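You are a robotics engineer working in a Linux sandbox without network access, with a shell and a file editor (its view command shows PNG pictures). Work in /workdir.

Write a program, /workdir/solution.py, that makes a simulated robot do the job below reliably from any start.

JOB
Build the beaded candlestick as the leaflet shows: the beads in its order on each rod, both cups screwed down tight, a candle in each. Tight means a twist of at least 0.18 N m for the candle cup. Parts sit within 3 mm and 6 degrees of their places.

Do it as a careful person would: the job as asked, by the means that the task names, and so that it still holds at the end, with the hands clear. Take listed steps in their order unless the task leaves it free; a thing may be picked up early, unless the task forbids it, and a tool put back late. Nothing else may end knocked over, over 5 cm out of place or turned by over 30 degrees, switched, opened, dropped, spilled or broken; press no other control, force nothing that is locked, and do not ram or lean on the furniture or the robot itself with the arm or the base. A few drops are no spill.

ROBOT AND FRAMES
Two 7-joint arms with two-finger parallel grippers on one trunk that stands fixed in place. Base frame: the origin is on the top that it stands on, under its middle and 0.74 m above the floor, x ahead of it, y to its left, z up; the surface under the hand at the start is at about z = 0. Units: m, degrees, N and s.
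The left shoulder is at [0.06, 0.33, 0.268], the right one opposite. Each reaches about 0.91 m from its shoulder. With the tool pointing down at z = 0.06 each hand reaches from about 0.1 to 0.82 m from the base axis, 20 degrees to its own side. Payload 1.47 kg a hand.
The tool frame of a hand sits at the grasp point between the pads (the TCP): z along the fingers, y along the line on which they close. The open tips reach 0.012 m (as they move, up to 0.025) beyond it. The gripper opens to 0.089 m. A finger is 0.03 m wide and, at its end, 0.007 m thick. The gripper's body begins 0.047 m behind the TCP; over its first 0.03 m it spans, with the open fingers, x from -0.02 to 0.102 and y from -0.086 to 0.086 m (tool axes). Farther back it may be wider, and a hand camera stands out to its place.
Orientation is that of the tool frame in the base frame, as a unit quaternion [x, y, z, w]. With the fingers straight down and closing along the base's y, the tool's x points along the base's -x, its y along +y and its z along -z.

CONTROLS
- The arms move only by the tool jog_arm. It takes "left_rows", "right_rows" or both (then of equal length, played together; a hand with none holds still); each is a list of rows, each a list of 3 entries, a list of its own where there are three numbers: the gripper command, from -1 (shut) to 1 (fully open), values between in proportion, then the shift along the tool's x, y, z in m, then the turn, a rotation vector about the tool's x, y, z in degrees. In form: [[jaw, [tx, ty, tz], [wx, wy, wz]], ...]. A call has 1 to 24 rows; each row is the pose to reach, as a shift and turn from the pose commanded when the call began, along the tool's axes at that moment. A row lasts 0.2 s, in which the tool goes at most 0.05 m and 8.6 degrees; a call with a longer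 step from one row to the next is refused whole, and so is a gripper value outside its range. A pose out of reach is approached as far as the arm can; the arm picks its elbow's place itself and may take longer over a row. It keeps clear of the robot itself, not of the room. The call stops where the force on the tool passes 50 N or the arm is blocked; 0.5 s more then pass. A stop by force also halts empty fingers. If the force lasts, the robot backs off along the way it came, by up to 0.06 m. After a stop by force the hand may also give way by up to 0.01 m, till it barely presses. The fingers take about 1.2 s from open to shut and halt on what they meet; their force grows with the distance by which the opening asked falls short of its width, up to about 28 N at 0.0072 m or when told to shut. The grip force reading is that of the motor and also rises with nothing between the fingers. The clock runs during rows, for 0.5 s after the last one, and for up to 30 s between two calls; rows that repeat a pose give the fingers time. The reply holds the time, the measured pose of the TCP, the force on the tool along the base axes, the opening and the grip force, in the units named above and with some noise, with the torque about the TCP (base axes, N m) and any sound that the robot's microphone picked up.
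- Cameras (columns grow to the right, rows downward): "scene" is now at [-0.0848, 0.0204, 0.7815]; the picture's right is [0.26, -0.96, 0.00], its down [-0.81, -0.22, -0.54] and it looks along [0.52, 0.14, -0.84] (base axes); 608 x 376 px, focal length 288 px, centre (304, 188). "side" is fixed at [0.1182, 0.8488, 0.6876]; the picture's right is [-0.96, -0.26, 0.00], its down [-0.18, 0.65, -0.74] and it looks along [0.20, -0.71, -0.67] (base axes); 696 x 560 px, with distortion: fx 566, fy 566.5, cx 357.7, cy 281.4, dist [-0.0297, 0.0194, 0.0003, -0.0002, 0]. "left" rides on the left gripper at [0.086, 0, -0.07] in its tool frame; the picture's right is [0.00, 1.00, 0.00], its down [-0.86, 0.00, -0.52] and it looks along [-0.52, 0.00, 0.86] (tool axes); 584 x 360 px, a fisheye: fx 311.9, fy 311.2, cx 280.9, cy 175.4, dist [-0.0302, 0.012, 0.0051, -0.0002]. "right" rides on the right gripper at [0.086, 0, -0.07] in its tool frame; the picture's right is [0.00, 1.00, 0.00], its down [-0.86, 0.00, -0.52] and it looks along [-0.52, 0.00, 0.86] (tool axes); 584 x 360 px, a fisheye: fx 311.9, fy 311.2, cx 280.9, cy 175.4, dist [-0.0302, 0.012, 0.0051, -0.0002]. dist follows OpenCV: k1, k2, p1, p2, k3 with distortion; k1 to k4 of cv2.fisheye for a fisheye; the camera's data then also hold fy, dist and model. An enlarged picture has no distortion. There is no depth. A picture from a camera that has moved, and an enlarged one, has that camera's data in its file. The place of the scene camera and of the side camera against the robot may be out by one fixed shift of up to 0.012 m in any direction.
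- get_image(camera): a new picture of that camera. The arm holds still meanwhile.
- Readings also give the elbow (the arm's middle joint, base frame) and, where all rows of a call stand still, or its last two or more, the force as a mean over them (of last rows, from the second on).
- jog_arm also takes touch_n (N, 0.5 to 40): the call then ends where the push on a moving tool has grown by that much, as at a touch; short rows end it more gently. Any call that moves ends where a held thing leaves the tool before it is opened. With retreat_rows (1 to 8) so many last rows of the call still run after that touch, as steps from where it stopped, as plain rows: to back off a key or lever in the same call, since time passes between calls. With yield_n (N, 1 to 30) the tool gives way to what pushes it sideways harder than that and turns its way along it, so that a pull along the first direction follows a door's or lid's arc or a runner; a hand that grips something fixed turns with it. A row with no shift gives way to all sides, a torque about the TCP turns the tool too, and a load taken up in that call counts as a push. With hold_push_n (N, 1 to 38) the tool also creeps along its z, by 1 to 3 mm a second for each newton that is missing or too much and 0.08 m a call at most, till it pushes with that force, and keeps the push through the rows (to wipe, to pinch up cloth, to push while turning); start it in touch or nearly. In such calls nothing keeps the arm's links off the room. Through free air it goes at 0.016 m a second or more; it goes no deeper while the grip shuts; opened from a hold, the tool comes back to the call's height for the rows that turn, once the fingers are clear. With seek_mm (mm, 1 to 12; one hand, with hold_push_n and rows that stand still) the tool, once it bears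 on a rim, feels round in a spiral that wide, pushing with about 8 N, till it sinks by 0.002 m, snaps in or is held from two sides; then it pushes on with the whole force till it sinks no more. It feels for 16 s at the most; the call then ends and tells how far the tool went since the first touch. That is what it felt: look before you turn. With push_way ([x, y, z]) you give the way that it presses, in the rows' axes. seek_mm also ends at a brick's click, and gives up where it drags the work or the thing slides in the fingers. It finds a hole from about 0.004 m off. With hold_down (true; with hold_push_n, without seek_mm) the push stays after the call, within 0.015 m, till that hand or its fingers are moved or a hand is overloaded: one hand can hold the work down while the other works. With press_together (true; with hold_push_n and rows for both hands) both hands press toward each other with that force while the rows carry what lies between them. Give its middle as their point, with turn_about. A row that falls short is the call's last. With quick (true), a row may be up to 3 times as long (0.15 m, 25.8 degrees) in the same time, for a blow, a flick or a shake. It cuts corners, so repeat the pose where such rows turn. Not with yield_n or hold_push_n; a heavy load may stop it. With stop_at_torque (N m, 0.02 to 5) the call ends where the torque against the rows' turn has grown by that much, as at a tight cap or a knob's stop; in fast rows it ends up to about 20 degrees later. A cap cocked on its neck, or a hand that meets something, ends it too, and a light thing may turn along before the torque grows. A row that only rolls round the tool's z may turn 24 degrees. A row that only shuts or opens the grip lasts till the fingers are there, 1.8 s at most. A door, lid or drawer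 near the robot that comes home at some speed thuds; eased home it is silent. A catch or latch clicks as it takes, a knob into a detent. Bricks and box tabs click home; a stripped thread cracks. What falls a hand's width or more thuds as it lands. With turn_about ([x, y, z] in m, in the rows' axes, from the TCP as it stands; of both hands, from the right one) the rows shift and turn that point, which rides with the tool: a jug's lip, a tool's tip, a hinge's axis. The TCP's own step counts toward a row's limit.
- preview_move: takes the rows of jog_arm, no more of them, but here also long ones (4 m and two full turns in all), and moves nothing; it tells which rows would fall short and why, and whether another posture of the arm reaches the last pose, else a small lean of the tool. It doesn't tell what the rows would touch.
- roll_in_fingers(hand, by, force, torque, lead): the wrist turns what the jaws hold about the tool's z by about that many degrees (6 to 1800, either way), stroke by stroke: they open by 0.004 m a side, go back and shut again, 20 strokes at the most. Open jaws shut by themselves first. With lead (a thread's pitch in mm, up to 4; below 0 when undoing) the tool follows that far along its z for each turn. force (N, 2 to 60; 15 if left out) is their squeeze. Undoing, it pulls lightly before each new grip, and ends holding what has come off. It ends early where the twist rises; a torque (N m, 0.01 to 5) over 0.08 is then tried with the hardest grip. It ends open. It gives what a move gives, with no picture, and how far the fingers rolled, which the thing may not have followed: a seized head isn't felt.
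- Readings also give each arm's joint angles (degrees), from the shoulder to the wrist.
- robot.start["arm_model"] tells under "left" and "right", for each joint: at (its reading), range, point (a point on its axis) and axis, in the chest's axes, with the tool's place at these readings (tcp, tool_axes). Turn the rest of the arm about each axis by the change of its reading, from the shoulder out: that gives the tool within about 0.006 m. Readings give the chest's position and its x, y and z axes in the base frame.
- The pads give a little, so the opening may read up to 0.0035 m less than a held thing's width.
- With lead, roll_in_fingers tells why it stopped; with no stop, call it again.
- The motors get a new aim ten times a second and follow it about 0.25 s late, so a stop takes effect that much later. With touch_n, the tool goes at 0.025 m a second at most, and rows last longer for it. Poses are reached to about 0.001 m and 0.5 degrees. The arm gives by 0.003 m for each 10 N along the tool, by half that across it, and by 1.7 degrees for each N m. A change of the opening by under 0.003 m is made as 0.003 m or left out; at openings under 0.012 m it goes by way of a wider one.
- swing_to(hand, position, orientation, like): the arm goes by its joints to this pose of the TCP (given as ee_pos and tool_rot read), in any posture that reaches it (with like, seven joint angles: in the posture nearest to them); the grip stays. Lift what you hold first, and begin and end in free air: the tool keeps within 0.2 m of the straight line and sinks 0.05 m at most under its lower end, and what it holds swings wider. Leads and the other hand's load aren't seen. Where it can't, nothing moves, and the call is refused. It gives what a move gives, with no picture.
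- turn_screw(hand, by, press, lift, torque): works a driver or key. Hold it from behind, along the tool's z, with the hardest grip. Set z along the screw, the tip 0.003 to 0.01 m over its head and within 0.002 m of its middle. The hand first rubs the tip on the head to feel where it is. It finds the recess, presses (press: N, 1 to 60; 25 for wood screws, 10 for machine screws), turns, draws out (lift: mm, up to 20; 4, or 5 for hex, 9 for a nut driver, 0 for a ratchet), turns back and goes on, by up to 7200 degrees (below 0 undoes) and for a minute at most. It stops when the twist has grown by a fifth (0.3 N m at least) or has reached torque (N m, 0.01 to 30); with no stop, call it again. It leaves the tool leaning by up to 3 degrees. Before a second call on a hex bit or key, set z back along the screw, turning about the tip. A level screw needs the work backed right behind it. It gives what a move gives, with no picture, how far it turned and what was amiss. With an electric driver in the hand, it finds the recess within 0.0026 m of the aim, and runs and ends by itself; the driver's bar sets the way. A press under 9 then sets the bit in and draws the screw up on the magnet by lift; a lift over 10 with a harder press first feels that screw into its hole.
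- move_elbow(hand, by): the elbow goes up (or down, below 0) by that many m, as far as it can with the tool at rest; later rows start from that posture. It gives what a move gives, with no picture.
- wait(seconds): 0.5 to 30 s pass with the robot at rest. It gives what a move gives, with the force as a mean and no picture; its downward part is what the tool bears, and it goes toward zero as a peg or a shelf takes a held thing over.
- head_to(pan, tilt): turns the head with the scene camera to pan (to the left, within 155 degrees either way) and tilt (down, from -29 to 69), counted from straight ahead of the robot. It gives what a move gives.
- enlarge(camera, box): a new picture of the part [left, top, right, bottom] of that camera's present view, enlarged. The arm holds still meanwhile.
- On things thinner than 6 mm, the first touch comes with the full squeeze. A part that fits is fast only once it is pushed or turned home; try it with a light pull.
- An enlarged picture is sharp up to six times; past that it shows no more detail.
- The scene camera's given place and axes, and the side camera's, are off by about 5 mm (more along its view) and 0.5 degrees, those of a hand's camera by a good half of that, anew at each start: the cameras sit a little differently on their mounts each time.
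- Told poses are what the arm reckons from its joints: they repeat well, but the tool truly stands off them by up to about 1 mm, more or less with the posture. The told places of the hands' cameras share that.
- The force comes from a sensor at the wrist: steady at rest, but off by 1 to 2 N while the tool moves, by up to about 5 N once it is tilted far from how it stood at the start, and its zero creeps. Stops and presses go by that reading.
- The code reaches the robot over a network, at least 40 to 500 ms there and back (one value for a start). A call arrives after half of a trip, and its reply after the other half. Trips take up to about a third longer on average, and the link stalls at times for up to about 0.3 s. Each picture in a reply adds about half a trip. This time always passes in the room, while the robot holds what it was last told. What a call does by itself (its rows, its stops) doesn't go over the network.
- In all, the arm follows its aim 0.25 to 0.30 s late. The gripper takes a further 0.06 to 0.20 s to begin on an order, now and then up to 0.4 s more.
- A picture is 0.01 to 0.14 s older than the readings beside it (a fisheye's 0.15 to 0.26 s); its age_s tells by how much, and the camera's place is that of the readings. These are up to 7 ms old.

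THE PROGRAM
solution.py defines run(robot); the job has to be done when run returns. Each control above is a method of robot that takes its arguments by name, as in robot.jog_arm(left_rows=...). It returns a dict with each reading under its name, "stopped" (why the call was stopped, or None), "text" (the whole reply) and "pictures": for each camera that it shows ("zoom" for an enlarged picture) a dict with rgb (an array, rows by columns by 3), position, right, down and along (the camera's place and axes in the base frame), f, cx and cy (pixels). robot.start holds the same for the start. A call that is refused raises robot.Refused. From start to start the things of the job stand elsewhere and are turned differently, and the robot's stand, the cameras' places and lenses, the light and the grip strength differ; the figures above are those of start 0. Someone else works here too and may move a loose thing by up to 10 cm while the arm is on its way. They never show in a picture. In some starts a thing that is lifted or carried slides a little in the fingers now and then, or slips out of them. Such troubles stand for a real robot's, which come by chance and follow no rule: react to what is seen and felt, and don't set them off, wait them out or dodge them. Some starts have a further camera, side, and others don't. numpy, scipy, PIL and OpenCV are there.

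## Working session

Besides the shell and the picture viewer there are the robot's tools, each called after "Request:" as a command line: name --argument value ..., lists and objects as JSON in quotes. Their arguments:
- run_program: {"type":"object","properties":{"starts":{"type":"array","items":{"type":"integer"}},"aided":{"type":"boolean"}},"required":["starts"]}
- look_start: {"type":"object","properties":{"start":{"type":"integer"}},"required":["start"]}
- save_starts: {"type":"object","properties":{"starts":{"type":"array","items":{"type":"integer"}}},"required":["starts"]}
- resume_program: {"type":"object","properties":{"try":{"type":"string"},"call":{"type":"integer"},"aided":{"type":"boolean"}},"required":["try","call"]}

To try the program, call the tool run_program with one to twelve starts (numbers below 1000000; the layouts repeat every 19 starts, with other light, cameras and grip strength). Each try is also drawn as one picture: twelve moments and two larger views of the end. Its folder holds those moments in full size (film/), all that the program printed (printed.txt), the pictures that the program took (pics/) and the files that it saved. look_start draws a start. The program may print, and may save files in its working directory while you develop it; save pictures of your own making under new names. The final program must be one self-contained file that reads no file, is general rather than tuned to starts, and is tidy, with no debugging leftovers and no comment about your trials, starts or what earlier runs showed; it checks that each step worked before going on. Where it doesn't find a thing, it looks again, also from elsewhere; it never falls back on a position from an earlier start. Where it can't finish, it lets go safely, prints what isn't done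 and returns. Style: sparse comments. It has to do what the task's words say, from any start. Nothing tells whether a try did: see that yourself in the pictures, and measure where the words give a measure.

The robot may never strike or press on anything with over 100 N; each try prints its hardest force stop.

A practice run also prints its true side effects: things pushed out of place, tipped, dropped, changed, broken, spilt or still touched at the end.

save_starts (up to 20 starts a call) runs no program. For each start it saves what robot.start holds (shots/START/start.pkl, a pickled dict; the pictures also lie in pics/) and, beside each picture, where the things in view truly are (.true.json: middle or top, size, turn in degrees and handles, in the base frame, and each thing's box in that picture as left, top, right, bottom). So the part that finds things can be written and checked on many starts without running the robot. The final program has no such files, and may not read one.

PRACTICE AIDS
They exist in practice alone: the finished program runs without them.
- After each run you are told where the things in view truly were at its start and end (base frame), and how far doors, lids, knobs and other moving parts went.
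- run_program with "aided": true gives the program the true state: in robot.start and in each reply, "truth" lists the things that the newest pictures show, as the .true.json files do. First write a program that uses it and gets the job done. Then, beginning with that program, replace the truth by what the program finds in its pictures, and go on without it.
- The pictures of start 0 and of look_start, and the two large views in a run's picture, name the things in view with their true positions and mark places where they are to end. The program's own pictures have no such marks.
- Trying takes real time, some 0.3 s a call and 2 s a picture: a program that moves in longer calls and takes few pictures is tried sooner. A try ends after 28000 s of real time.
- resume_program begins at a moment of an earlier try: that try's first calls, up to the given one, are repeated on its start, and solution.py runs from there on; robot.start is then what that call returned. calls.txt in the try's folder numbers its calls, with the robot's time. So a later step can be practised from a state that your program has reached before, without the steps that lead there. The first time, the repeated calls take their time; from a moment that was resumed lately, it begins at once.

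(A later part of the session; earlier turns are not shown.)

```bash
cd /workdir; cat src/00_head.py src/10_kin.py src/20_space.py
```

```text
import copy
import math

import cv2
import numpy as np
from scipy.spatial.transform import Rotation

# ---------------------------------------------------------------- arm geometry

SHOULDER = {"left": np.array([0.06, 0.33, 0.268]), "right": np.array([0.06, -0.33, 0.268])}
JOINT_SIGN = {"left": np.array([-1, 1, -1, 1, -1, 1, -1]), "right": np.ones(7)}
JOINT_LOW = np.radians([-175, -116, -175, -3, -175, -95, -175])
JOINT_HIGH = np.radians([175, 118, 175, 181, 175, 178, 175])
UPPER_ARM = np.array([0.0525, 0, 0.293])
FOREARM = np.array([-0.0775, 0, 0.3425])
WRIST = np.array([-0.076, 0, 0.247])
HALF_TURN = np.diag([-1.0, -1.0, 1.0])
UP = np.array([0.0, 0.0, 1.0])


def unit(v):
    v = np.asarray(v, float)
    return v / np.maximum(np.linalg.norm(v, axis=-1, keepdims=True), 1e-12)


def about(axis, angle):
    c, s = np.cos(angle), np.sin(angle)
    i, j = (axis + 1) % 3, (axis + 2) % 3
    R = np.zeros(np.shape(angle) + (3, 3))
    R[..., axis, axis] = 1
    R[..., i, i], R[..., j, j], R[..., j, i], R[..., i, j] = c, c, s, -s
    return R


def tool_down(yaw, tilt=0.0):
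    """Fingers down, the camera looking toward yaw; a tilt above zero lowers the camera."""
    return about(2, np.radians(yaw)) @ np.diag([-1.0, 1.0, -1.0]) @ about(1, -np.radians(tilt))


def link_frames(hand, q):
    """Origins and axes of links 1 to 6 and of the tool, for postures q (n by 7, radians)."""
    q = np.atleast_2d(q) * JOINT_SIGN[hand]
    R = [about(2, q[:, 0])]
    for k in range(1, 7):
        R.append(R[-1] @ about(1 if k % 2 else 2, q[:, k]))
    shoulder = np.broadcast_to(SHOULDER[hand], (len(q), 3))
    elbow = shoulder + R[2] @ UPPER_ARM
    wrist = elbow + R[3] @ FOREARM
    R[6] = R[6] @ HALF_TURN
    return [shoulder, shoulder, elbow, elbow, wrist, wrist, wrist + R[5] @ WRIST], R


def postures(hand, p, R, step=4.0):
    """All postures that reach a tool pose, sampled along the last joint."""
    q7 = np.tile(np.radians(np.arange(-174, 174.1, step)), 2)
    side = np.repeat([1, -1], len(q7) // 2)
    R6 = R @ HALF_TURN @ about(2, -q7)
    d = p - R6 @ WRIST - SHOULDER[hand]
    a, b = np.linalg.norm(UPPER_ARM), np.linalg.norm(FOREARM)
    bend = ((d * d).sum(1) - a * a - b * b) / (2 * a * b)
    q4 = math.atan2(UPPER_ARM[0], UPPER_ARM[2]) - math.atan2(FOREARM[0], FOREARM[2]) + np.arccos(np.clip(bend, -1, 1))
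    fold = about(1, q4)
    w = unit(UPPER_ARM + fold @ FOREARM)
    along = (fold[:, :, 2] * w).sum(1)
    e = fold[:, :, 2] - along[:, None] * w
    d, y6 = unit(d), R6[:, :, 1]
    y_along = (y6 * d).sum(1)
    e1 = y6 - y_along[:, None] * d
    c = -along * y_along / np.maximum(np.linalg.norm(e, axis=1) * np.linalg.norm(e1, axis=1), 1e-9)
    valid = (np.abs(bend) < 1) & (np.abs(c) < 1)
    c, e, e1 = np.clip(c, -1, 1), unit(e), unit(e1)
    f = c[:, None] * e1 + (side * np.sqrt(1 - c * c))[:, None] * np.cross(d, e1)
    R3 = np.stack([d, f, np.cross(d, f)], 2) @ np.stack([w, e, np.cross(w, e)], 1)
    M = (R3 @ fold).transpose(0, 2, 1) @ R6
    q5, q6 = np.arctan2(-M[:, 0, 1], M[:, 1, 1]), np.arctan2(-M[:, 2, 0], M[:, 2, 2])
    found = []
    for s in (1, -1):
        q1 = np.arctan2(s * R3[:, 1, 2], s * R3[:, 0, 2])
        q3 = np.arctan2(s * R3[:, 2, 1], -s * R3[:, 2, 0])
        q2 = s * np.arccos(np.clip(R3[:, 2, 2], -1, 1))
        found.append(np.stack([q1, q2, q3, q4, q5, q6, q7], 1)[valid])
    q = np.concatenate(found) * JOINT_SIGN[hand]
    return q[((q > JOINT_LOW) & (q < JOINT_HIGH)).all(1)]


# ---------------------------------------------------------------- free space

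# link, x, y, z, radius; the left arm mirrors y
LINK_BALLS = np.array([
    (0, 0, 0, -0.07, 0.05), (0, 0, 0, 0, 0.052),
    (1, 0, 0.075, 0, 0.05), (1, 0, 0.08, 0.06, 0.05), (1, 0, 0.07, 0.12, 0.052), (1, 0, 0, 0.14, 0.05),
    (2, -0.0525, 0, -0.10, 0.048), (2, -0.035, 0.015, -0.06, 0.048), (2, 0, 0.045, 0, 0.048), (2, 0, 0, 0, 0.046),
    (3, 0, -0.05, 0, 0.046), (3, -0.04, -0.06, 0.02, 0.046), (3, -0.0775, -0.04, 0.05, 0.048),
    (3, -0.0775, 0, 0.11, 0.046), (3, -0.0775, 0, 0.17, 0.046),
    (4, 0, 0, -0.13, 0.044), (4, 0, -0.04, -0.09, 0.04), (4, 0, -0.065, -0.045, 0.04), (4, 0, -0.06, 0, 0.043),
    (5, 0, 0, 0, 0.043), (5, -0.076, 0, -0.012, 0.046), (5, -0.076, 0, 0.045, 0.041), (5, -0.035, 0, 0.02, 0.04),
])
BALL_LINK = LINK_BALLS[:, 0].astype(int)
TRUNK_BALLS = np.array(
    [(0.06, y, z, 0.051) for y in (0.33, -0.33) for z in np.arange(0.02, 0.19, 0.027)]
    + [(0.06 + 0.054 * math.cos(a), y + 0.054 * math.sin(a), 0.002, 0.011)
       for y in (0.33, -0.33) for a in np.arange(0, 6.28, 0.2)]
    + [(-0.02, 0.33, 0.04, 0.04), (-0.02, -0.33, 0.04, 0.04)]
    + [(0, 0, 0.01, 0.048), (0, 0, 0.045, 0.05), (0.02, 0, 0.1, 0.04), (-0.03, 0, 0.1, 0.04), (-0.09, 0, 0.1, 0.04)]
    + [(-0.02 - 0.16 * (z - 0.1), 0, z, 0.035) for z in np.arange(0.14, 0.75, 0.04)]
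    + [(-0.1, 0, 0.8, 0.09)])
CORNERS = np.array([(x, y, z) for x in (-1, 1) for y in (-1, 1) for z in (-1, 1)], float)
FULL_OPEN = 0.089
PAD_HALF = 0.016


def tip_reach(width):
    """How far the finger tips stand beyond the TCP at an opening."""
    return math.sqrt(0.055 ** 2 - ((width - 0.018) / 2) ** 2) - 0.0299


def hand_boxes(width, shut_to=None):
    """Middles and half sizes of boxes round the hand; the first two are the pads, swept down to shut_to."""
    inner = width if shut_to is None else shut_to
    tip, back, w = max(tip_reach(width), tip_reach(inner)), tip_reach(width), width / 2
    finger = [
        (-PAD_HALF, PAD_HALF, inner / 2, w + 0.007, back - 0.042, tip),
        (-0.0095, 0.0095, inner / 2 + 0.007, w + 0.0145, back - 0.052, tip - 0.008),
        (-0.014, 0.014, min(inner / 2 + 0.002, 0.014), w + 0.016, -0.05, tip - 0.041),
        (-0.008, 0.008, inner / 2 + 0.012, w + 0.032, back - 0.075, tip - 0.051),
        (-0.008, 0.008, 0.045, min(w + 0.051, 0.087), back - 0.1, tip - 0.062),
    ]
    boxes = [(x0, x1, s * y0, s * y1, z0, z1) for x0, x1, y0, y1, z0, z1 in finger for s in (1, -1)] + [
        (-0.026, 0.026, -0.051, 0.051, -0.08, -0.047), (-0.036, 0.036, -0.05, 0.05, -0.18, -0.08),
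        (-0.054, -0.026, -0.016, 0.016, -0.114, -0.077), (0.073, 0.107, -0.021, 0.021, -0.094, -0.058),
        (0.03, 0.08, -0.008, 0.008, -0.12, -0.078),
    ]
    boxes = np.array(boxes).reshape(-1, 3, 2)
    return boxes.mean(2), np.abs(boxes[..., 1] - boxes[..., 0]) / 2


def box_distance(points, middle, half):
    d = np.abs(points - middle) - half
    return np.sqrt((np.maximum(d, 0) ** 2).sum(-1)) + np.minimum(d.max(-1), 0)


def boxes_to_balls(p, R, boxes, balls):
    """Least gap between the hand's boxes at n poses and balls (m by 4, or n by m by 4)."""
    gap = np.full(len(p), 1.0)
    if balls.shape[-2]:
        local = ((balls[..., :3] - p[:, None]) @ R).astype(np.float32)
        for middle, half in zip(*np.float32(boxes)):
            gap = np.minimum(gap, (box_distance(local, middle, half) - balls[..., 3]).min(1))
    return gap


def ball_gaps(a, b):
    """Least gap between two sets of balls, for each of n postures."""
    if not b.shape[-2]:
        return np.full(len(a), 1.0)
    d = np.linalg.norm(a[:, :, None, :3] - b[..., None, :, :3], axis=-1)
    return (d - a[:, :, None, 3] - b[..., None, :, 3]).min((1, 2))


def arm_balls(hand, origins, axes):
    centres = LINK_BALLS[:, 1:4] * (1, 1 if hand == "right" else -1, 1)
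    at = np.stack([origins[k] + axes[k] @ c for k, c in zip(BALL_LINK, centres)], 1)
    return np.concatenate([at, np.broadcast_to(LINK_BALLS[:, 4:], at.shape[:2] + (1,))], 2)


def whole_arm_balls(hand, q, width):
    origins, axes = link_frames(hand, q)
    local = [(0, 0, z, 0.052) for z in (-0.08, -0.12, -0.16)] + [(0.09, 0, -0.076, 0.03), (0.055, 0, -0.1, 0.02)]
    for s in (1, -1):
        local += [(0, s * (width / 2 + 0.005), z, 0.022) for z in (0.008, -0.02)] + [(0, s * 0.058, -0.06, 0.032)]
    local = np.array(local)
    hand_balls = np.column_stack([origins[6][0] + local[:, :3] @ axes[6][0].T, local[:, 3]])
    return np.vstack([arm_balls(hand, origins, axes)[0], hand_balls])


class Slab:
    """A flat box on the table: a parts board or the candlestick's base plate."""

    def __init__(self, middle, yaw, half, top):
        self.middle, self.yaw, self.half, self.top = np.array(middle, float), yaw, np.array(half, float), top

    def local(self, points):
        return (points[..., :2] - self.middle) @ about(2, self.yaw)[:2, :2]

    def world(self, xy, z):
        xy = self.middle + np.asarray(xy) @ about(2, self.yaw)[:2, :2].T
        return np.concatenate([xy, np.full(xy.shape[:-1] + (1,), z)], -1)

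    def outside(self, points):
        return box_distance(self.local(points), 0, self.half)

    def gap(self, points):
        a, b = self.outside(points), points[..., 2] - self.top
        return np.hypot(np.maximum(a, 0), np.maximum(b, 0)) + np.minimum(np.maximum(a, b), 0)

    def rim(self, spacing):
        """Points along the top's edges, and the edges' directions."""
        corners = self.world(self.half * [(1, 1), (-1, 1), (-1, -1), (1, -1)], self.top)
        points, ways = [], []
        for a, b in zip(corners, np.roll(corners, -1, 0)):
            t = np.linspace(0, 1, int(np.linalg.norm(b - a) / spacing) + 1, endpoint=False)[:, None]
            points.append(a + t * (b - a))
            ways.append(unit(b - a) + 0 * t)
        return np.vstack(points), np.vstack(ways)


class Room:
    """The walls, the shelf over the back of the table and the leaflet's stand."""

    SHELF_DEPTH, SHELF_Z = 0.265, 0.645
    LEAFLET_LEAN, LEAFLET_TOP = math.radians(29.6), 0.268

    def __init__(self, side_wall, back_wall, leaflet):
        self.side_wall, self.back_wall, self.leaflet = side_wall, back_wall, leaflet

    def leaflet_gap(self, points):
        x, y, z = np.moveaxis(points, -1, 0)
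        front, right, left = self.leaflet
        face = (front - x) * math.cos(self.LEAFLET_LEAN) + z * math.sin(self.LEAFLET_LEAN)
        return np.maximum(np.maximum(face, z - self.LEAFLET_TOP), np.maximum(right - y, y - left))

    def gap(self, points):
        x, y, z = np.moveaxis(points, -1, 0)
        shelf = np.maximum(self.back_wall - self.SHELF_DEPTH - x, self.SHELF_Z - z)
        brackets = np.maximum(self.back_wall - 0.04 - x, 0.45 - z)
        far_end = np.maximum(self.side_wall + 1.25 - y, z - 0.12)
        return np.minimum.reduce([y - self.side_wall, self.back_wall - x, shelf, brackets, far_end,
                                  self.leaflet_gap(points)])


class Space:
    """What one arm has to keep clear of."""

    def __init__(self, hand, room, slabs, things, other_arm):
        self.hand, self.room, self.slabs, self.things = hand, room, slabs, things
        self.robot = np.vstack([TRUNK_BALLS, other_arm])
        own = np.hypot(*(self.robot[:, :2] - SHOULDER[hand][:2]).T) < 0.09
        self.foreign = self.robot[~(own & (self.robot[:, 2] < 0.2))]
        self.tall = things[things[:, 2] + things[:, 3] > 0.05]

    def hand_gap(self, p, R, boxes):
        """Gap between the hand at n poses and everything but its own arm."""
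        corners = (boxes[0][:, None] + CORNERS * boxes[1][:, None]).reshape(-1, 3)
        corners = p[:, None] + corners @ R.transpose(0, 2, 1)
        gap = np.minimum(corners[..., 2], self.room.gap(corners) - 0.005)
        for slab in self.slabs:
            gap = np.minimum(gap, slab.gap(corners))
        gap = gap.min(1)
        low, high = corners.min(1), corners.max(1)
        balls = np.vstack([self.things, self.robot + (0, 0, 0, 0.006)])
        for start in range(0, len(p), 24):
            part = slice(start, start + 24)
            near = ((balls[:, :3] + balls[:, 3:] + 0.03 > low[part].min(0))
                    & (balls[:, :3] - balls[:, 3:] - 0.03 < high[part].max(0))).all(1)
            gap[part] = np.minimum(gap[part], boxes_to_balls(p[part], R[part], boxes, balls[near]))
        return np.minimum(gap, 0.03)

    def arm_gap(self, q, boxes):
        """Gap between the links at n postures and everything, the arm's own hand included."""
        origins, axes = link_frames(self.hand, q)
        balls = arm_balls(self.hand, origins, axes)
        moving, far = balls[:, BALL_LINK >= 1], balls[:, BALL_LINK >= 3]
        gap = (np.minimum(self.room.gap(moving[..., :3]), moving[..., 2] - 0.04) - moving[..., 3]).min(1) - 0.01
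        return np.minimum.reduce([
            gap, ball_gaps(moving, self.foreign) - 0.01, ball_gaps(far, self.robot), ball_gaps(far, self.tall[::3]) - 0.01,
            ball_gaps(balls[:, BALL_LINK >= 4], balls[:, BALL_LINK <= 1]),
            boxes_to_balls(origins[6], axes[6], boxes, balls[:, BALL_LINK <= 3])])

    def path_gap(self, q, boxes):
        origins, axes = link_frames(self.hand, q)
        return np.minimum(self.arm_gap(q, boxes) + 0.008, self.hand_gap(origins[6], axes[6], boxes))


def jacobian(hand, q):
    origins, axes = link_frames(hand, q)
    spin = np.stack([axes[k][:, :, 1 if k % 2 else 2] for k in range(7)], 1) * JOINT_SIGN[hand][:, None]
    lever = origins[6][:, None] - np.stack(origins, 1)
    return np.concatenate([np.cross(spin, lever), 0.3 * spin], 2).transpose(0, 2, 1), origins[6], axes[6]


def follow_line(hand, q, p, R):
    """The postures that a straight move of the tool to p, R passes through, or None."""
    _, (p0,), (R0,) = jacobian(hand, q)
    turn = Rotation.from_matrix(R @ R0.T).as_rotvec()
    steps = int(max(np.linalg.norm(p - p0) / 0.015, np.linalg.norm(turn) / 0.1)) + 1
    path = [q]
    for t in np.arange(1, steps + 1) / steps:
        aim = Rotation.from_rotvec(turn * t).as_matrix() @ R0
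        for _ in range(2):
            (J,), (at,), (axes,) = jacobian(hand, q)
            error = np.r_[p0 + t * (p - p0) - at, 0.3 * Rotation.from_matrix(aim @ axes.T).as_rotvec()]
            q = q + J.T @ np.linalg.solve(J @ J.T + 1e-5 * np.eye(6), error)
        if np.abs(error).max() > 0.004 or (q < JOINT_LOW + 0.03).any() or (q > JOINT_HIGH - 0.02).any():
            return None
        path.append(q)


def ranked_postures(space, p, R, boxes, near):
    """Clear postures for a tool pose with their costs, the best first."""
    q = postures(space.hand, p, R, 6.0)
    slack = np.minimum(q - JOINT_LOW, JOINT_HIGH - q) + (0, 0, 0, 0.1, 0, 0, 0)
    keep = (slack.min(1) > 0.14) & (link_frames(space.hand, q)[0][2][:, 2] > 0.3)
    q, slack = q[keep], slack[keep]
    if not len(q):
        return q, np.zeros(0)
    agility = np.linalg.svd(jacobian(space.hand, q)[0], compute_uv=False)[:, -1]
    cost = (np.abs(q - near) @ (0.15, 0.15, 0.15, 0.1, 0.12, 0.1, 0.05) + 0.15 * np.abs(q[:, [2, 4]]).sum(1)
            + 2 * np.maximum(0.4 - slack, 0).sum(1) + 20 * np.maximum(0.07 - agility, 0))
    order = np.argsort(cost)[:60]
    order = order[agility[order] > 0.025]
    q, cost = q[order], cost[order]
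    if not len(q):
        return q, cost
    gap = space.arm_gap(q, boxes)
    cost = cost + 30 * np.maximum(0.03 - gap, 0)
    order = [i for i in np.argsort(cost) if gap[i] > 0.004]
    return q[order], cost[order]


def joint_route(space, start, goal, boxes, rng):
    """Postures from start to goal that are joined by clear straight lines of the joints, or None."""
    ends = space.path_gap(np.array([start, goal]), boxes)

    def clear(a, b):
        q = np.linspace(a, b, int(np.abs(b - a).max() / 0.06) + 2)
        need = np.minimum.reduce([np.full(len(q), 0.022)] + [
            gap - 0.002 + 0.03 * np.abs(q - end).max(1) for gap, end in zip(ends, (start, goal))])
        return all((space.path_gap(q[i::4], boxes) >= need[i::4]).all() for i in range(min(4, len(q))))

    if clear(start, goal):
        return [start, goal]
    trees = [[(start, None)], [(goal, None)]]
    for attempt in range(500):
        grow, other = trees[attempt % 2], trees[1 - attempt % 2]
        spread = min(0.25 + attempt / 120, 1.3)
        aim = np.clip(start + rng.random() * (goal - start) + rng.normal(0, spread, 7), JOINT_LOW + 0.1, JOINT_HIGH - 0.1)
        parent = min(grow, key=lambda node: np.linalg.norm(node[0] - aim))
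        aim = parent[0] + (aim - parent[0]) * min(1, 1.0 / np.abs(aim - parent[0]).max())
        if not clear(parent[0], aim):
            continue
        grow.append((aim, parent))
        link = min(other, key=lambda node: np.linalg.norm(node[0] - aim))
        if clear(aim, link[0]):
            route = []
            for node in (grow[-1], link) if attempt % 2 == 0 else (link, grow[-1]):
                route.reverse()
                while node:
                    route.append(node[0])
                    node = node[1]
            short = [0]
            while short[-1] < len(route) - 1:
                i = short[-1]
                short.append(next(j for j in range(len(route) - 1, i, -1) if j == i + 1 or clear(route[i], route[j])))
            return [route[i] for i in short]
    return None
```

```bash
cd /workdir; cat src/30_view.py src/40_shapes.py
```

```text
# ---------------------------------------------------------------- pictures

MOUNT_AT = np.array([0.0864, 0.0, -0.0703])
MOUNT_AXES = unit([[0, 1, 0], [-0.856, 0, -0.517], [-0.517, 0, 0.856]])
FISHEYE_SIZE = (584, 360)


def sample(image, uv, nearest=False):
    flat = np.clip(uv, -9, 9999).astype(np.float32).reshape(-1, 2)
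    count = len(flat)
    grid = np.concatenate([flat, np.zeros((-count % 512 or 512, 2), np.float32)]).reshape(-1, 512, 2)
    values = cv2.remap(image, grid, None, cv2.INTER_NEAREST if nearest else cv2.INTER_LINEAR)
    return values.reshape(grid.shape[0] * 512, -1)[:count].reshape(uv.shape[:-1] + image.shape[2:])


def tones(rgb):
    """Log brightness, redness and yellowness."""
    r, g, b = np.moveaxis(np.log(np.asarray(rgb, np.float32) + 10), -1, 0)
    return np.stack([(r + g + b) / 3, r - g, g - b], -1)


class View:
    """An enlarged picture with its camera; offset is the camera's true shift and turn in its own axes."""

    def __init__(self, picture, offset=np.zeros(6)):
        self.picture = picture
        self.rgb = np.ascontiguousarray(picture["rgb"])
        self.f, self.middle = picture["f"], np.array([picture["cx"], picture["cy"]])
        self.told_at = np.array(picture["position"], float)
        self.told_axes = Rotation.from_matrix([picture["right"], picture["down"], picture["along"]]).as_matrix()
        self.tool_axes = Rotation.from_matrix(self.told_axes.T @ MOUNT_AXES).as_matrix()
        self.tool_at = self.told_at - self.tool_axes @ MOUNT_AT
        self.open = np.ones(self.rgb.shape[:2], np.uint8)
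        self.cache = {}
        self.correct(offset)

    def correct(self, offset):
        self.at = self.told_at + offset[:3] @ self.told_axes
        self.axes = Rotation.from_rotvec(offset[3:]).as_matrix().T @ self.told_axes

    def in_hand(self, hide=True):
        """The same picture with its camera placed in the tool's frame."""
        view = copy.copy(self)
        view.at, view.axes = (self.at - self.tool_at) @ self.tool_axes, self.axes @ self.tool_axes
        view.open = self.open if hide else np.ones_like(self.open)
        return view

    def project(self, points):
        c = (points - self.at) @ self.axes.T
        return self.middle + self.f * c[..., :2] / np.maximum(c[..., 2:], 1e-4)

    def ray(self, uv):
        xy = (np.asarray(uv, float) - self.middle) / self.f
        return unit(np.concatenate([xy, np.ones(xy.shape[:-1] + (1,))], -1) @ self.axes)

    def on_level(self, uv, z):
        ray = self.ray(uv)
        return self.at + ray * (z - self.at[2]) / ray[..., 2:]

    def scale(self, point):
        """Pixels for each metre at a point."""
        return self.f / max((point - self.at) @ self.axes[2], 0.02)

    def shows(self, points):
        return sample(self.open, self.project(points), True) > 0

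    def hide(self, points):
        ahead = (points - self.at) @ self.axes[2] > 0.015
        if ahead.sum() > 2:
            hull = cv2.convexHull(np.clip(self.project(points[ahead]), -2e4, 2e4).astype(np.int32))
            cv2.fillConvexPoly(self.open, hull, 0)

    def hide_balls(self, balls):
        shell = unit(np.array([(x, y, z) for x in (-1, 0, 1) for y in (-1, 0, 1) for z in (-1, 0, 1) if x or y or z]))
        for ball in balls:
            if np.linalg.norm(ball[:3] - self.at) > ball[3] + 0.03:
                self.hide(ball[:3] + 1.05 * ball[3] * shell)

    def hide_hand(self, width, margin=0.0007):
        for middle, half in list(zip(*hand_boxes(width)))[:11]:
            self.hide(self.tool_at + (middle + CORNERS * (half + margin)) @ self.tool_axes.T)

    def tones(self, blur):
        if ("tones", blur) not in self.cache:
            self.cache["tones", blur] = cv2.GaussianBlur(tones(self.rgb), (0, 0), blur)
        return self.cache["tones", blur]

    def contrast(self, blur):
        """The colour gradient's structure tensor, scaled to the height of a step."""
        if ("contrast", blur) not in self.cache:
            image = cv2.GaussianBlur(tones(self.rgb), (0, 0), blur) * np.float32([1, 1.3, 1]) * 2.5 * math.hypot(blur, 1)
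            gx, gy = (cv2.Sobel(image, -1, *order, scale=1 / 8) for order in ((1, 0), (0, 1)))
            self.cache["contrast", blur] = np.dstack([(gx * gx).sum(2), (gx * gy).sum(2), (gy * gy).sum(2)])
        return self.cache["contrast", blur]

    def normals(self, points, ways):
        uv = self.project(points)
        along = unit(self.project(points + 1e-4 * ways) - uv)
        return uv, along[..., ::-1] * (-1, 1)

    def edge(self, uv, normal, blur):
        """How strong an edge lies across the normals at these pixels."""
        xx, xy, yy = np.moveaxis(sample(self.contrast(blur), uv), -1, 0)
        nx, ny = np.float32(normal[..., 0]), np.float32(normal[..., 1])
        across = np.maximum(xx * nx * nx + 2 * xy * nx * ny + yy * ny * ny, 0)
        return np.maximum(np.sqrt(across) - np.sqrt(np.maximum(xx + yy - across, 0)), 0)

    def blur_for(self, point, size):
        return min((1.0, 1.5, 2.2, 3.3, 5.0, 7.5, 11.0), key=lambda b: abs(math.log(b / (size * self.scale(point)))))


def edge_support(views, outline_for, size):
    """For n guesses, the mean edge strength (0 to 1) along their outlines, and how many views' worth of them show."""
    total, seen = 0.0, 0.0
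    for view in views:
        points, ways = outline_for(view)
        uv, normal = view.normals(points, ways)
        strength = view.edge(uv, normal, view.blur_for(points.reshape(-1, 3)[0], size))
        shown = sample(view.open, uv, True)
        total = total + (shown * strength ** 2 / (strength ** 2 + 0.12 ** 2)).mean(-1)
        seen = seen + shown.mean(-1)
    return total / (seen + 0.15), seen


def nearest_edges(view, points, ways, reach):
    """Pixels, normals, signed steps to the best edge within reach (m), and the trust in each."""
    uv, normal = view.normals(points, ways)
    middle = points.mean(0)
    blur = view.blur_for(middle, reach / 4)
    pixels = max(reach * view.scale(middle), 2.0)
    steps = np.linspace(-pixels, pixels, 2 * int(min(1.5 * pixels / blur, 12)) + 5)
    line = uv[:, None] + steps[:, None] * normal[:, None]
    strength = view.edge(line, normal[:, None], blur)
    peak = (strength[:, 1:-1] >= strength[:, :-2]) & (strength[:, 1:-1] >= strength[:, 2:])
    trust = strength[:, 1:-1] ** 2 / (strength[:, 1:-1] ** 2 + 0.1 ** 2) * peak
    best = (trust * strength[:, 1:-1] ** 0.15 * np.exp(-(steps[1:-1] / pixels) ** 2)).argmax(1)
    rows = np.arange(len(uv))
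    a, b, c = (strength[rows, best + k] for k in range(3))
    step = steps[best + 1] + np.clip((c - a) / np.maximum(4 * b - 2 * a - 2 * c, 1e-6), -1, 1) * (steps[1] - steps[0])
    shown = sample(view.open, line, True)[rows, best + 1] * sample(view.open, uv, True)
    return uv, normal, step, trust[rows, best] * shown


class Fit:
    """The pose near at, R in which outline_for(view, at, R) lies on the views' edges.

    spread is the expected error of the shift (m) and turn (radians) along frame's axes, slack how far each view may
    be off as a whole, and reaches how far each round looks for edges. share is how much of the outline found one.
    """

    def __init__(self, views, outline_for, at, R, spread, reaches, slack=1e-5, frame=np.eye(3)):
        spread = np.r_[spread, np.repeat(np.broadcast_to(slack, len(views)), 2)]
        x = np.zeros(len(spread))
        self.at, self.R = at, R
        for reach in reaches:
            rows, misses, trusts, seen = [], [], [], 0
            for k, view in enumerate(views):
                points, ways = outline_for(view, self.at, self.R)
                lever, points = points - self.at, points + x[6 + 2 * k:8 + 2 * k] @ view.axes[:2]
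                uv, normal, step, trust = nearest_edges(view, points, ways, reach)
                depth = np.maximum((points - view.at) @ view.axes[2], 0.02)[:, None]
                across = normal @ view.axes[:2]
                across = across - view.axes[2] * (across * (points - view.at)).sum(1)[:, None] / depth
                row = np.zeros((len(uv), len(x)))
                row[:, :6] = np.hstack([across @ frame, np.cross(lever, across) @ frame])
                row[:, 6 + 2 * k:8 + 2 * k] = across @ view.axes[:2].T
                noise = np.maximum(reach / 2.5, 0.7 * depth / view.f)
                rows.append(row / noise)
                misses.append(step * (depth / noise)[:, 0] / view.f)
                trusts.append(trust)
                seen += sample(view.open, uv, True).sum()
            A, miss, trust = np.vstack(rows), np.concatenate(misses), np.concatenate(trusts)
            weight = trust / (1 + miss ** 2)
            for _ in range(4):
                H = A.T @ (A * weight[:, None]) + np.diag(spread ** -2.0)
                change = np.linalg.solve(H, A.T @ (weight * miss) - x / spread ** 2)
                weight = trust / (1 + (miss - A @ change) ** 2) ** 2
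            x = x + change
            self.at, self.R = at + frame @ x[:3], Rotation.from_rotvec(frame @ x[3:6]).as_matrix() @ R
        self.share = (trust * (np.abs(miss - A @ change) < 1.3)).sum() / (seen + 10)
        self.error = np.sqrt(np.diag(np.linalg.inv(H))[:6])


def segments(ends, spacing):
    """Points along line segments, and the segments' directions."""
    counts = [int(np.linalg.norm(b - a) / spacing) + 2 for a, b in ends]
    return (np.vstack([np.linspace(a, b, n) for (a, b), n in zip(ends, counts)]),
            np.repeat(unit(ends[:, 1] - ends[:, 0]), counts, 0))


def finger_outline(width):
    """Edges of both fingers that stand out against the table, in the tool's frame."""
    edges = 0.001 * np.array([
        [(-11, 0, -1.05), (10, 0, -1.05)], [(-14.7, 0, -5), (-14.7, 0, -34)], [(13.8, 3, 0.15), (13.8, 6, 0.15)],
        [(15.77, 6.92, -3), (15.77, 6.92, -9)], [(7.8, 13.86, -13), (7.8, 13.86, -26)],
    ]) + (0, width / 2, tip_reach(width))
    return segments(np.vstack([edges, edges * (1, -1, 1)]), 0.0012)


def mount_error(views):
    """How a hand's camera truly sits on its mount, from pictures of the fingers; and the share of edges found."""
    views = [view.in_hand(hide=False) for view in views]
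    shifts = np.mgrid[-0.007:0.0071:0.0007, -0.007:0.0071:0.0007, -0.012:0.0121:0.002].reshape(3, -1).T @ MOUNT_AXES

    def placed(view, at, R):
        points, ways = finger_outline(view.width)
        return at + (points - MOUNT_AT) @ R.T, ways @ R.T

    support, _ = edge_support(views, lambda view: placed(view, MOUNT_AT + shifts[:, None], np.eye(3)), 0.0005)
    fit = Fit(views, placed, MOUNT_AT + shifts[support.argmax()], np.eye(3), [0.003] * 3 + [0.004] * 3,
              (0.0015, 0.001, 0.0006, 0.0004, 0.0003))
    turn = Rotation.from_matrix(fit.R.T).as_rotvec()
    return np.r_[MOUNT_AXES @ fit.R.T @ (MOUNT_AT - fit.at), MOUNT_AXES @ turn], fit.share


def best_step(profile, span):
    """Where a profile rises most from the span before to the span after."""
    profile = np.nan_to_num(profile, nan=np.nanmedian(profile))
    rise = np.convolve(profile, np.r_[np.ones(span), -np.ones(span)] / span, "valid")
    return rise.argmax() + span, rise.max()


def find_room(views):
    """The walls from where the grey top ends, and the leaflet from its outline."""
    def warmth(across, along, flip):
        a, b = np.meshgrid(across, along, indexing="ij")
        points = np.stack([b, a, 0 * a] if flip else [a, b, 0 * a], -1)
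        values = np.hstack([np.where(v.shows(points), sample(v.tones(1.0), v.project(points))[..., 1:].sum(-1), np.nan)
                            for v in views])
        known = np.isfinite(values).sum(1) > 8
        return np.where(known, np.nanmedian(np.where(known[:, None], values, 0), 1), np.nan)

    ys = np.arange(-0.38, -0.68, -0.002)
    step, side_rise = best_step(warmth(ys, np.arange(0.2, 0.55, 0.004), True), 8)
    side_wall = ys[step]
    xs = np.arange(0.5, 0.86, 0.002)
    step, back_rise = best_step(warmth(xs, np.r_[side_wall + 0.05:side_wall + 0.36:0.004, 0.56:0.72:0.004], False), 12)
    back_wall = xs[step]

    rise = Room.LEAFLET_TOP * np.array([math.tan(Room.LEAFLET_LEAN), 0, 1])
    t = np.linspace(0, 1, 30)[:, None]
    points = np.vstack([t * (0, 0.418, 0), 0.7 * t * rise, 0.7 * t * rise + (0, 0.418, 0)])
    ways = unit(np.vstack([0 * t + (0, 1, 0), 0 * t + rise, 0 * t + rise]))
    grid = np.mgrid[-0.1:0.04:0.003, -0.11:0.11:0.003, 0:1].reshape(3, -1).T
    corners = grid + (back_wall - 0.223, side_wall + 0.478, 0)
    support, _ = edge_support(views, lambda view: (corners[:, None] + points, ways), 0.003)
    front, right, _ = corners[(support - 1.2 * np.linalg.norm(grid, axis=1)).argmax()]
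    return Room(side_wall, back_wall, (front, right, right + 0.418)), min(side_rise, back_rise) > 0.03


# ---------------------------------------------------------------- shapes

def frame_on(axis):
    """Axes whose z is the given one."""
    x = unit(np.cross(axis, (0.31, 0.95, 0.07)))
    return np.stack([x, np.cross(axis, x), axis], -1)


def circles(rings, count):
    """Points round the z axis for each (radius, height), and their directions."""
    angle = (np.arange(count) + 0.5) * 2 * np.pi / count
    r, z = np.reshape(rings, (-1, 2)).T[:, :, None]
    c, s = np.cos(angle) + 0 * r, np.sin(angle) + 0 * r
    return np.stack([r * c, r * s, z + 0 * c], -1).reshape(-1, 3), np.stack([-s, c, 0 * c], -1).reshape(-1, 3)


class Shape:
    """A turned thing. Each list holds (radius, height) in mm from its middle: the outer wall as convex pieces
    from the bottom up, the inner wall from the top down, and the edges that show as rings."""

    POINTS = 64

    def __init__(self, pieces, inner, rims):
        self.pieces = [0.001 * np.array(piece, float) for piece in pieces]
        self.rims = 0.001 * np.array(rims, float)
        self.outer = np.vstack(self.pieces)
        self.radius, (self.bottom, self.top) = self.outer[:, 0].max(), self.outer[[0, -1], 1]
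        self.size = np.linalg.norm(self.outer, axis=1).max()
        self.solid = np.zeros((1200, 300), np.uint8)
        profile = np.vstack([self.outer, 0.001 * np.array(inner, float)])
        cv2.fillPoly(self.solid, [np.round(self.cell(*profile.T)).astype(np.int32)], 1)
        self.solid = cv2.erode(self.solid, np.ones((3, 3), np.uint8))
        self.tables, self.hull = {}, circles(self.outer, 16)[0]

    @staticmethod
    def cell(r, z):
        return np.stack([r * 1e4, z * 1e4 + 600], -1)

    def seen_from(self, eye):
        """Evenly spread points and directions of the edges that show from a place, and their whole length."""
        sight = frame_on(unit(eye))

        def flat(points):
            c = (points - eye) @ sight
            return c[:, :2] * np.linalg.norm(eye) / -c[:, 2:]

        points, ways = [], []
        for piece in self.pieces:
            cloud = circles(piece, 72)[0]
            loop = cloud[cv2.convexHull(np.float32(flat(cloud)), returnPoints=False).ravel()]
            loop = np.vstack([loop, loop[:1]])
            run = np.r_[0, np.cumsum(np.linalg.norm(np.diff(flat(loop), axis=0), axis=1))]
            line = np.stack([np.interp(np.arange(0, run[-1], 0.0007), run, v) for v in loop.T], 1)
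            points.append(line)
            ways.append(unit(np.roll(line, -1, 0) - np.roll(line, 1, 0)))
        for rim in self.rims:
            ring, way = circles(rim, int(rim[0] * 2 * np.pi / 0.0007) + 4)
            apart = np.linalg.norm(flat(ring)[:, None] - flat(np.vstack(points)), axis=2).min(1) > 0.0007
            points.append(ring[apart])
            ways.append(way[apart])
        points, ways = np.vstack(points), np.vstack(ways)
        ray = points[:, None] + unit(eye - points)[:, None] * np.geomspace(0.0006, 2 * self.size, 30)[:, None]
        shown = ~sample(self.solid, self.cell(np.hypot(ray[..., 0], ray[..., 1]), ray[..., 2]), True).any(1)
        points, ways = points[shown], ways[shown]
        run = np.cumsum(np.linalg.norm(flat(points + 0.0007 * ways) - flat(points), axis=1))
        pick = np.searchsorted(run, (np.arange(self.POINTS) + 0.5) * run[-1] / self.POINTS)
        return points[pick], ways[pick], run[-1]

    def edges(self, view, at, axis):
        """Points, directions and whole length of the edges in a view, for one or many poses."""
        sight = view.at - at
        distance = min((0.12, 0.2, 0.4), key=lambda d: abs(d - np.linalg.norm(sight.reshape(-1, 3)[0])))
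        if distance not in self.tables:
            table = [self.seen_from(distance * np.array([math.sin(e), 0, math.cos(e)]))
                     for e in np.radians(np.arange(1.5, 180, 3))]
            self.tables[distance] = [np.array(column) for column in zip(*table)]
        row = np.degrees(np.arccos(np.clip((unit(sight) * axis).sum(-1), -1, 1))) // 3
        y = unit(np.cross(axis, sight + 1e-7))
        R = np.stack(np.broadcast_arrays(np.cross(y, axis), y, axis), -2)
        points, ways, length = (column[np.minimum(row, 59).astype(int)] for column in self.tables[distance])
        return at[..., None, :] + points @ R, ways @ R, length

    def outline(self, view, at, R):
        return self.edges(view, at, R[:, 2])[:2]

    def depth_below(self, axis):
        """How far the lowest point lies under the middle."""
        up = axis[..., 2:]
        return (self.outer[:, 0] * np.sqrt(np.maximum(1 - up ** 2, 0)) - self.outer[:, 1] * up).max(-1)

    def balls(self, at, axis):
        """Small balls that cover the outer wall and the ends."""
        wall = np.vstack([(0, self.bottom), self.outer, (0, self.top)])
        run = np.r_[0, np.cumsum(np.linalg.norm(np.diff(wall, axis=0), axis=1))]
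        rings = np.stack([np.interp(np.arange(0.002, run[-1], 0.004), run, v) for v in wall.T], 1)
        points = np.vstack([circles(ring, int(ring[0] * 2 * np.pi / 0.005) + 1)[0] for ring in rings])
        return np.column_stack([at + points @ frame_on(axis).T, np.full(len(points), 0.0005)])


def bead(radius, height, end, power, hole=4.0):
    t = np.linspace(-1, 1, 15)
    rims = [(hole, height / 2), (hole, -height / 2)]
    return Shape([np.stack([radius - (radius - end) * np.abs(t) ** power, t * height / 2], 1)], rims, rims)
```

```bash
cd /workdir; cat src/50_rig.py dev/rec.py dev/common.py dev/e_survey.py dev/src.py dev/truth.py dev/mont.py
```

```text
# ---------------------------------------------------------------- moving and looking

HANDS = ("left", "right")


class Trouble(Exception):
    """A step didn't work; the caller looks again and tries another way."""


def other(hand):
    return HANDS[hand == "left"]


class Rig:
    """The robot, with the poses and openings that it was last told."""

    def __init__(self, robot):
        self.robot, self.state = robot, robot.start
        self.aim = {hand: self.pose(hand) for hand in HANDS}
        self.opening = {hand: self.width(hand) for hand in HANDS}
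        self.offset = {camera: np.zeros(6) for camera in HANDS + ("scene",)}
        self.rng = np.random.default_rng(0)

    def call(self, name, **arguments):
        try:
            reply = getattr(self.robot, name)(**arguments)
        except self.robot.Refused as refusal:
            raise Trouble(f"{name} was refused: {refusal}") from None
        if "left_ee_pos" in reply:
            self.state = reply
        return reply

    def pose(self, hand):
        return np.array(self.state[hand + "_ee_pos"]), Rotation.from_quat(self.state[hand + "_tool_rot"]).as_matrix()

    def joints(self, hand):
        return np.radians(self.state[hand + "_joint angles"])

    def width(self, hand):
        return self.state[hand + "_gripper_width"]

    def force(self, hand):
        return np.array(self.state[hand + "_contact_force"])

    def balls(self, hand):
        return whole_arm_balls(hand, self.joints(hand), self.width(hand))

    def jaw(self, hand):
        return float(np.clip(2 * self.opening[hand] / FULL_OPEN - 1, -1, 1))

    def grip(self, hand, opening):
        self.opening[hand] = min(opening, FULL_OPEN)
        self.call("jog_arm", **{hand + "_rows": [[self.jaw(hand), [0, 0, 0], [0, 0, 0]]] * 2})
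        return self.width(hand)

    def line(self, hand, p, R=None, speed=0.15, **options):
        """A straight move of the tool; returns why it was stopped, or None."""
        R = self.aim[hand][1] if R is None else R
        while True:
            p0, R0 = self.aim[hand]
            shift, turn = R0.T @ (p - p0), Rotation.from_matrix(R0.T @ R).as_rotvec(degrees=True)
            count = int(max(np.linalg.norm(shift) / (0.2 * speed), np.linalg.norm(turn) / 7.5)) + 1
            shares = [min(i / count, 1) for i in range(1, min(count + 1, 24) + 1)]
            rows = [[self.jaw(hand), (shift * s).tolist(), (turn * s).tolist()] for s in shares]
            reply = self.call("jog_arm", **{hand + "_rows": rows}, **options)
            share = shares[-1]
            self.aim[hand] = p0 + share * (p - p0), R0 @ Rotation.from_rotvec(turn * share, degrees=True).as_matrix()
            missed = np.linalg.norm(self.pose(hand)[0] - self.aim[hand][0]) > 0.005
            if reply["stopped"] or missed:
                self.aim[hand] = self.pose(hand)
                return reply["stopped"] or "the arm fell short"
            if share == 1:
                return None

    def swing(self, space, goal, boxes):
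        hand = space.hand
        route = joint_route(space, self.joints(hand), goal, boxes, self.rng)
        if route is None:
            raise Trouble("no clear way for the arm")
        legs = list(zip(route, route[1:]))
        while legs:
            a, b = legs.pop(0)
            origins, axes = link_frames(hand, np.linspace(a, b, 9))
            tcp = origins[6]
            if (np.linalg.norm(tcp - np.linspace(tcp[0], tcp[-1], 9), axis=1).max() > 0.08
                    or tcp[:, 2].min() < tcp[[0, -1], 2].min() - 0.02):
                legs[:0] = [(a, (a + b) / 2), ((a + b) / 2, b)]
                continue
            reply = self.call("swing_to", hand=hand, position=tcp[-1].tolist(), like=np.degrees(b).tolist(),
                              orientation=Rotation.from_matrix(axes[6][-1]).as_quat().tolist())
            self.aim[hand] = tcp[-1], axes[6][-1]
            elbows = link_frames(hand, np.array([b, self.joints(hand)]))[0][2]
            if reply["stopped"] or np.linalg.norm(elbows[0] - elbows[1]) > 0.04 or abs(self.joints(hand)[5] - b[5]) > 0.3:
                self.aim[hand] = self.pose(hand)
                raise Trouble(f"the swing went astray: {reply['stopped']}")

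    def enlarge(self, camera, box):
        reply = self.call("enlarge", camera=camera, box=[int(round(edge)) for edge in box])
        view = View(reply["pictures"]["zoom"], self.offset[camera])
        view.camera = camera
        view.hide_balls(TRUNK_BALLS - (0, 0, 0, 0.003))
        for hand in HANDS:
            view.hide_balls(self.balls(hand)[:(BALL_LINK <= 4).sum() if hand == camera else None])
        if camera in HANDS:
            view.width = self.width(camera)
            view.hide_hand(view.width)
        return view

    def look(self, hand, point, radius):
        """An enlarged picture of the ball round a point."""
        pixel, distance = fisheye_pixel(*self.pose(hand), point)
        half = max(312 * radius / distance, 44)
        pixel = np.clip(pixel, 12, np.subtract(FISHEYE_SIZE, 12))
        return self.enlarge(hand, np.r_[np.maximum(pixel - half, 0), np.minimum(pixel + half, FISHEYE_SIZE)])


def fisheye_pixel(p, R, point):
    c = MOUNT_AXES @ ((point - p) @ R - MOUNT_AT)
    angle = math.atan2(math.hypot(c[0], c[1]), c[2])
    return (281, 175) + 312 * angle * (1 - 0.025 * angle ** 2) * unit(c[:2]), np.linalg.norm(c)

# ---- dev recorder
import pickle, time, sys, traceback
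class Rec:
    def __init__(s,robot):
        s.robot=robot; s.start=robot.start; s.Refused=robot.Refused; s.f=open('calls.pkl','wb'); s.n=0; s.txt=open('log.txt','w'); s.t0=time.time()
        s.dump('start',{},robot.start)
    def dump(s,name,k,r):
        r=dict(r); r['pictures']={c:{a:(cv2.imencode('.webp',b[...,::-1],[cv2.IMWRITE_WEBP_QUALITY,97])[1].tobytes() if a=='rgb' else b) for a,b in p.items()} for c,p in r.get('pictures',{}).items()}
        pickle.dump((name,k,r),s.f); s.f.flush()
    def __getattr__(s,name):
        def f(**k):
            s.n+=1
            try: r=getattr(s.robot,name)(**k)
            except s.Refused as e:
                s.dump(name,k,{'refused':str(e)}); note('REFUSED',name,e); raise
            s.dump(name,k,r)
            if r.get('stopped'): note('stopped',name,r['stopped'][:110])
            for l in r['text'].split('\n'):
                if any(w in l for w in('sound','leant','hear','left the','thud','crack','click')): note('TEXT',l[:200])
            return r
        return f
REC=None
def note(*a):
    if REC: print('[%d %.0fs]'%(REC.n,time.time()-REC.t0),*a,file=REC.txt,flush=True)
    else: print(*a)
np.set_printoptions(precision=4,suppress=True,linewidth=200)

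class Ex:
    def __init__(s,robot,room=None,things=None,slabs=()):
        global REC
        REC=Rec(robot); s.rig=Rig(REC); s.room=room or Room(-0.517,0.741,(0.518,-0.04,0.378)); s.slabs=list(slabs)
        s.things=np.zeros((0,4)) if things is None else np.array(things)
    def space(s,h): return Space(h,s.room,s.slabs,s.things,s.rig.balls(other(h)))
    def goto(s,h,poses):
        rig=s.rig; sp=s.space(h); B=hand_boxes(rig.width(h)); c=[]
        for p,R,pen in poses:
            p=np.array(p,float)
            if sp.hand_gap(p[None],R[None],B)[0]<0.004: continue
            Q,cost=ranked_postures(sp,p,R,B,rig.joints(h))
            if len(Q): c.append((cost[0]+pen,Q[0]))
        c.sort(key=lambda a:a[0])
        for cost,q in c[:4]:
            try: rig.swing(sp,q,B); return True
            except Trouble as e: note(e)
        note('FAILED goto',h,len(c)); raise Trouble('goto')
    def park(s,h):
        g=1 if h=='left' else -1
        s.goto(h,[(np.array([x,g*y,z]),tool_down(yaw,t),3*(0.45-z)+3*(0.42-y)) for x in(0.2,0.26) for y in (0.3,0.35,0.42) for z in(0.3,0.42) for yaw in(0,60*g,-60*g) for t in(0,25)])
    def say(s,h,tag=''):
        r=s.rig.state; note(tag,'t',r['t'],h,r[h+'_ee_pos'],'F',r[h+'_contact_force'],'T',r[h+'_wrist_torque'],'w',r[h+'_gripper_width'],r[h+'_finger_force'],r['stopped'])
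    def extra(s):
        note('   |'.join(l for l in s.rig.state['text'].split('\n') if not l.startswith(('left_','right_','chest','head pan','t:'))))
    def inhand(s,h,z=0.018,rad=0.03):
        p,R=s.rig.pose(h); return s.rig.look(h,p+R@[0,0,z],rad)
def run(robot):
    x=Ex(robot); rig=x.rig
    rig.call('head_to',pan=8,tilt=60)
    sv=rig.enlarge('scene',[60,40,548,342])
    room,ok=find_room([sv]); note('room',room.side_wall,room.back_wall,room.leaflet,ok)
    room.side_wall+=0.015; x.room=room
    x.things=np.array([(a,y,0.1,0.09) for a in np.arange(0.15,0.5,0.05) for y in np.arange(0,0.3,0.05)])
    def station(h,c,yaws=(90,-90)):
        poses=[]
        for yaw in yaws:
            for d in(0,15,-15,30,-30):
                R=tool_down(yaw+d,-16); poses.append((np.array(c)-R@MOUNT_AT,R,abs(d)*0.03))
        try: return x.goto(h,poses)
        except Trouble: return False
    def fingers(h):
        for w in(0.089,0.03):
            rig.grip(h,w); p,R=rig.pose(h)
            for s in((1,-1) if w>0.05 else (0,)):
                rig.look(h,p+R@[0,s*(w/2+0.003),tip_reach(w)-0.016],0.03)
        rig.grip(h,0.089)
    x.park('right')
    for h,ys in(('left',(0.62,0.52,0.42,0.32,0.22,0.12)),('right',(0.02,-0.08,-0.18,-0.28,-0.36))):
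        first=True
        for i,y in enumerate(ys):
            if not station(h,[0.31+0.05*(-1)**i,y,0.38]): continue
            if first: fingers(h); first=False
            for b in([85,0,290,205],[272,0,477,205]): rig.enlarge(h,b)
        if h=='right':
            if station(h,[0.33,-0.28,0.42],(-90,)): rig.enlarge(h,[90,0,470,200])
        x.park(h)
import glob,sys
sys.path.insert(0,'/workdir/dev')
for _f in sorted(glob.glob('/workdir/src/*.py')): exec(compile(open(_f).read(),_f,'exec'))
import pickle,time
from mont import mont
from truth import truth
np.set_printoptions(precision=4,suppress=True,linewidth=200)
def calls(run):
    out=[]
    with open(f'/workdir/runs/{run}/calls.pkl','rb') as f:
        while True:
            try: out.append(pickle.load(f))
            except EOFError: return out
def decode(p):
    p=dict(p); p['rgb']=cv2.imdecode(np.frombuffer(p['rgb'],np.uint8),1)[...,::-1].copy(); return p
def views_of(run,offsets=None):
    """(call index, camera, box, View, state) for each enlarge of a recorded run."""
    class Fake:
        Refused=Exception
    C=calls(run); f=Fake(); f.start=C[0][2]; rig=Rig(f); out=[]
    if offsets: rig.offset.update(offsets)
    for i,(n,k,r) in enumerate(C):
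        if 'left_ee_pos' in r: rig.state=r
        if n=='enlarge' and 'refused' not in r:
            f.enlarge=lambda **kk: {'pictures':{'zoom':decode(r['pictures']['zoom'])}}
            v=rig.enlarge(k['camera'],k['box']); v.index=i; v.box=k['box']; v.state=rig.state; out.append(v)
    return out
def ortho(views,x0,x1,y0,y1,res,z):
    X,Y=np.meshgrid(np.arange(x1,x0,-res),np.arange(y1,y0,-res),indexing='ij'); P=np.stack([X,Y,0*X+z],-1)
    best=np.full(X.shape,-1.); img=np.zeros(X.shape+(3,),np.uint8)
    for v in views:
        w=np.where(v.shows(P),unit(v.at-P)[...,2],-2); m=w>best; img[m]=sample(v.rgb,v.project(P))[m]; best=np.maximum(best,w)
    return img[...,::-1].copy()
import json,glob,sys
def truth(s):
    T={}
    for f in glob.glob(f'/workdir/shots/{s}/pics/*.true.json'):
        for t in json.load(open(f))['things']:
            T[(t['name'],tuple(t['centre']))]=t
    return [T[k] for k in sorted(T)]
if __name__=='__main__':
    for s in sys.argv[1:]:
        print('---',s)
        for t in truth(s):
            print(t['name'],t['centre'],t['size'],t['yaw'],t['tilt'],t['foot_top_z'],{k:v for k,v in t.items() if k not in('name','centre','size','yaw','tilt','foot_top_z','box')} or '')
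import sys,cv2,numpy as np,os
def mont(files,out,cols=3,w=584,label=True):
    ims=[]
    for f in files:
        im=cv2.imread(f) if isinstance(f,str) else f
        s=w/im.shape[1]
        im=cv2.resize(im,None,fx=s,fy=s,interpolation=cv2.INTER_AREA if s<1 else cv2.INTER_CUBIC)[:, :w]
        if label and isinstance(f,str): cv2.putText(im,os.path.basename(f)[:-4],(3,14),0,0.5,(0,255,255),1,cv2.LINE_AA)
        ims.append(im)
    rows=[]
    for i in range(0,len(ims),cols):
        r=ims[i:i+cols]; h=max(a.shape[0] for a in r)
        row=np.zeros((h,w*cols,3),np.uint8)
        for j,a in enumerate(r): row[:a.shape[0],j*w:j*w+a.shape[1]]=a
        rows.append(row)
    cv2.imwrite(out,np.vstack(rows))
if __name__=='__main__':
    mont(sys.argv[4:],sys.argv[1],int(sys.argv[2]),int(sys.argv[3]))
```

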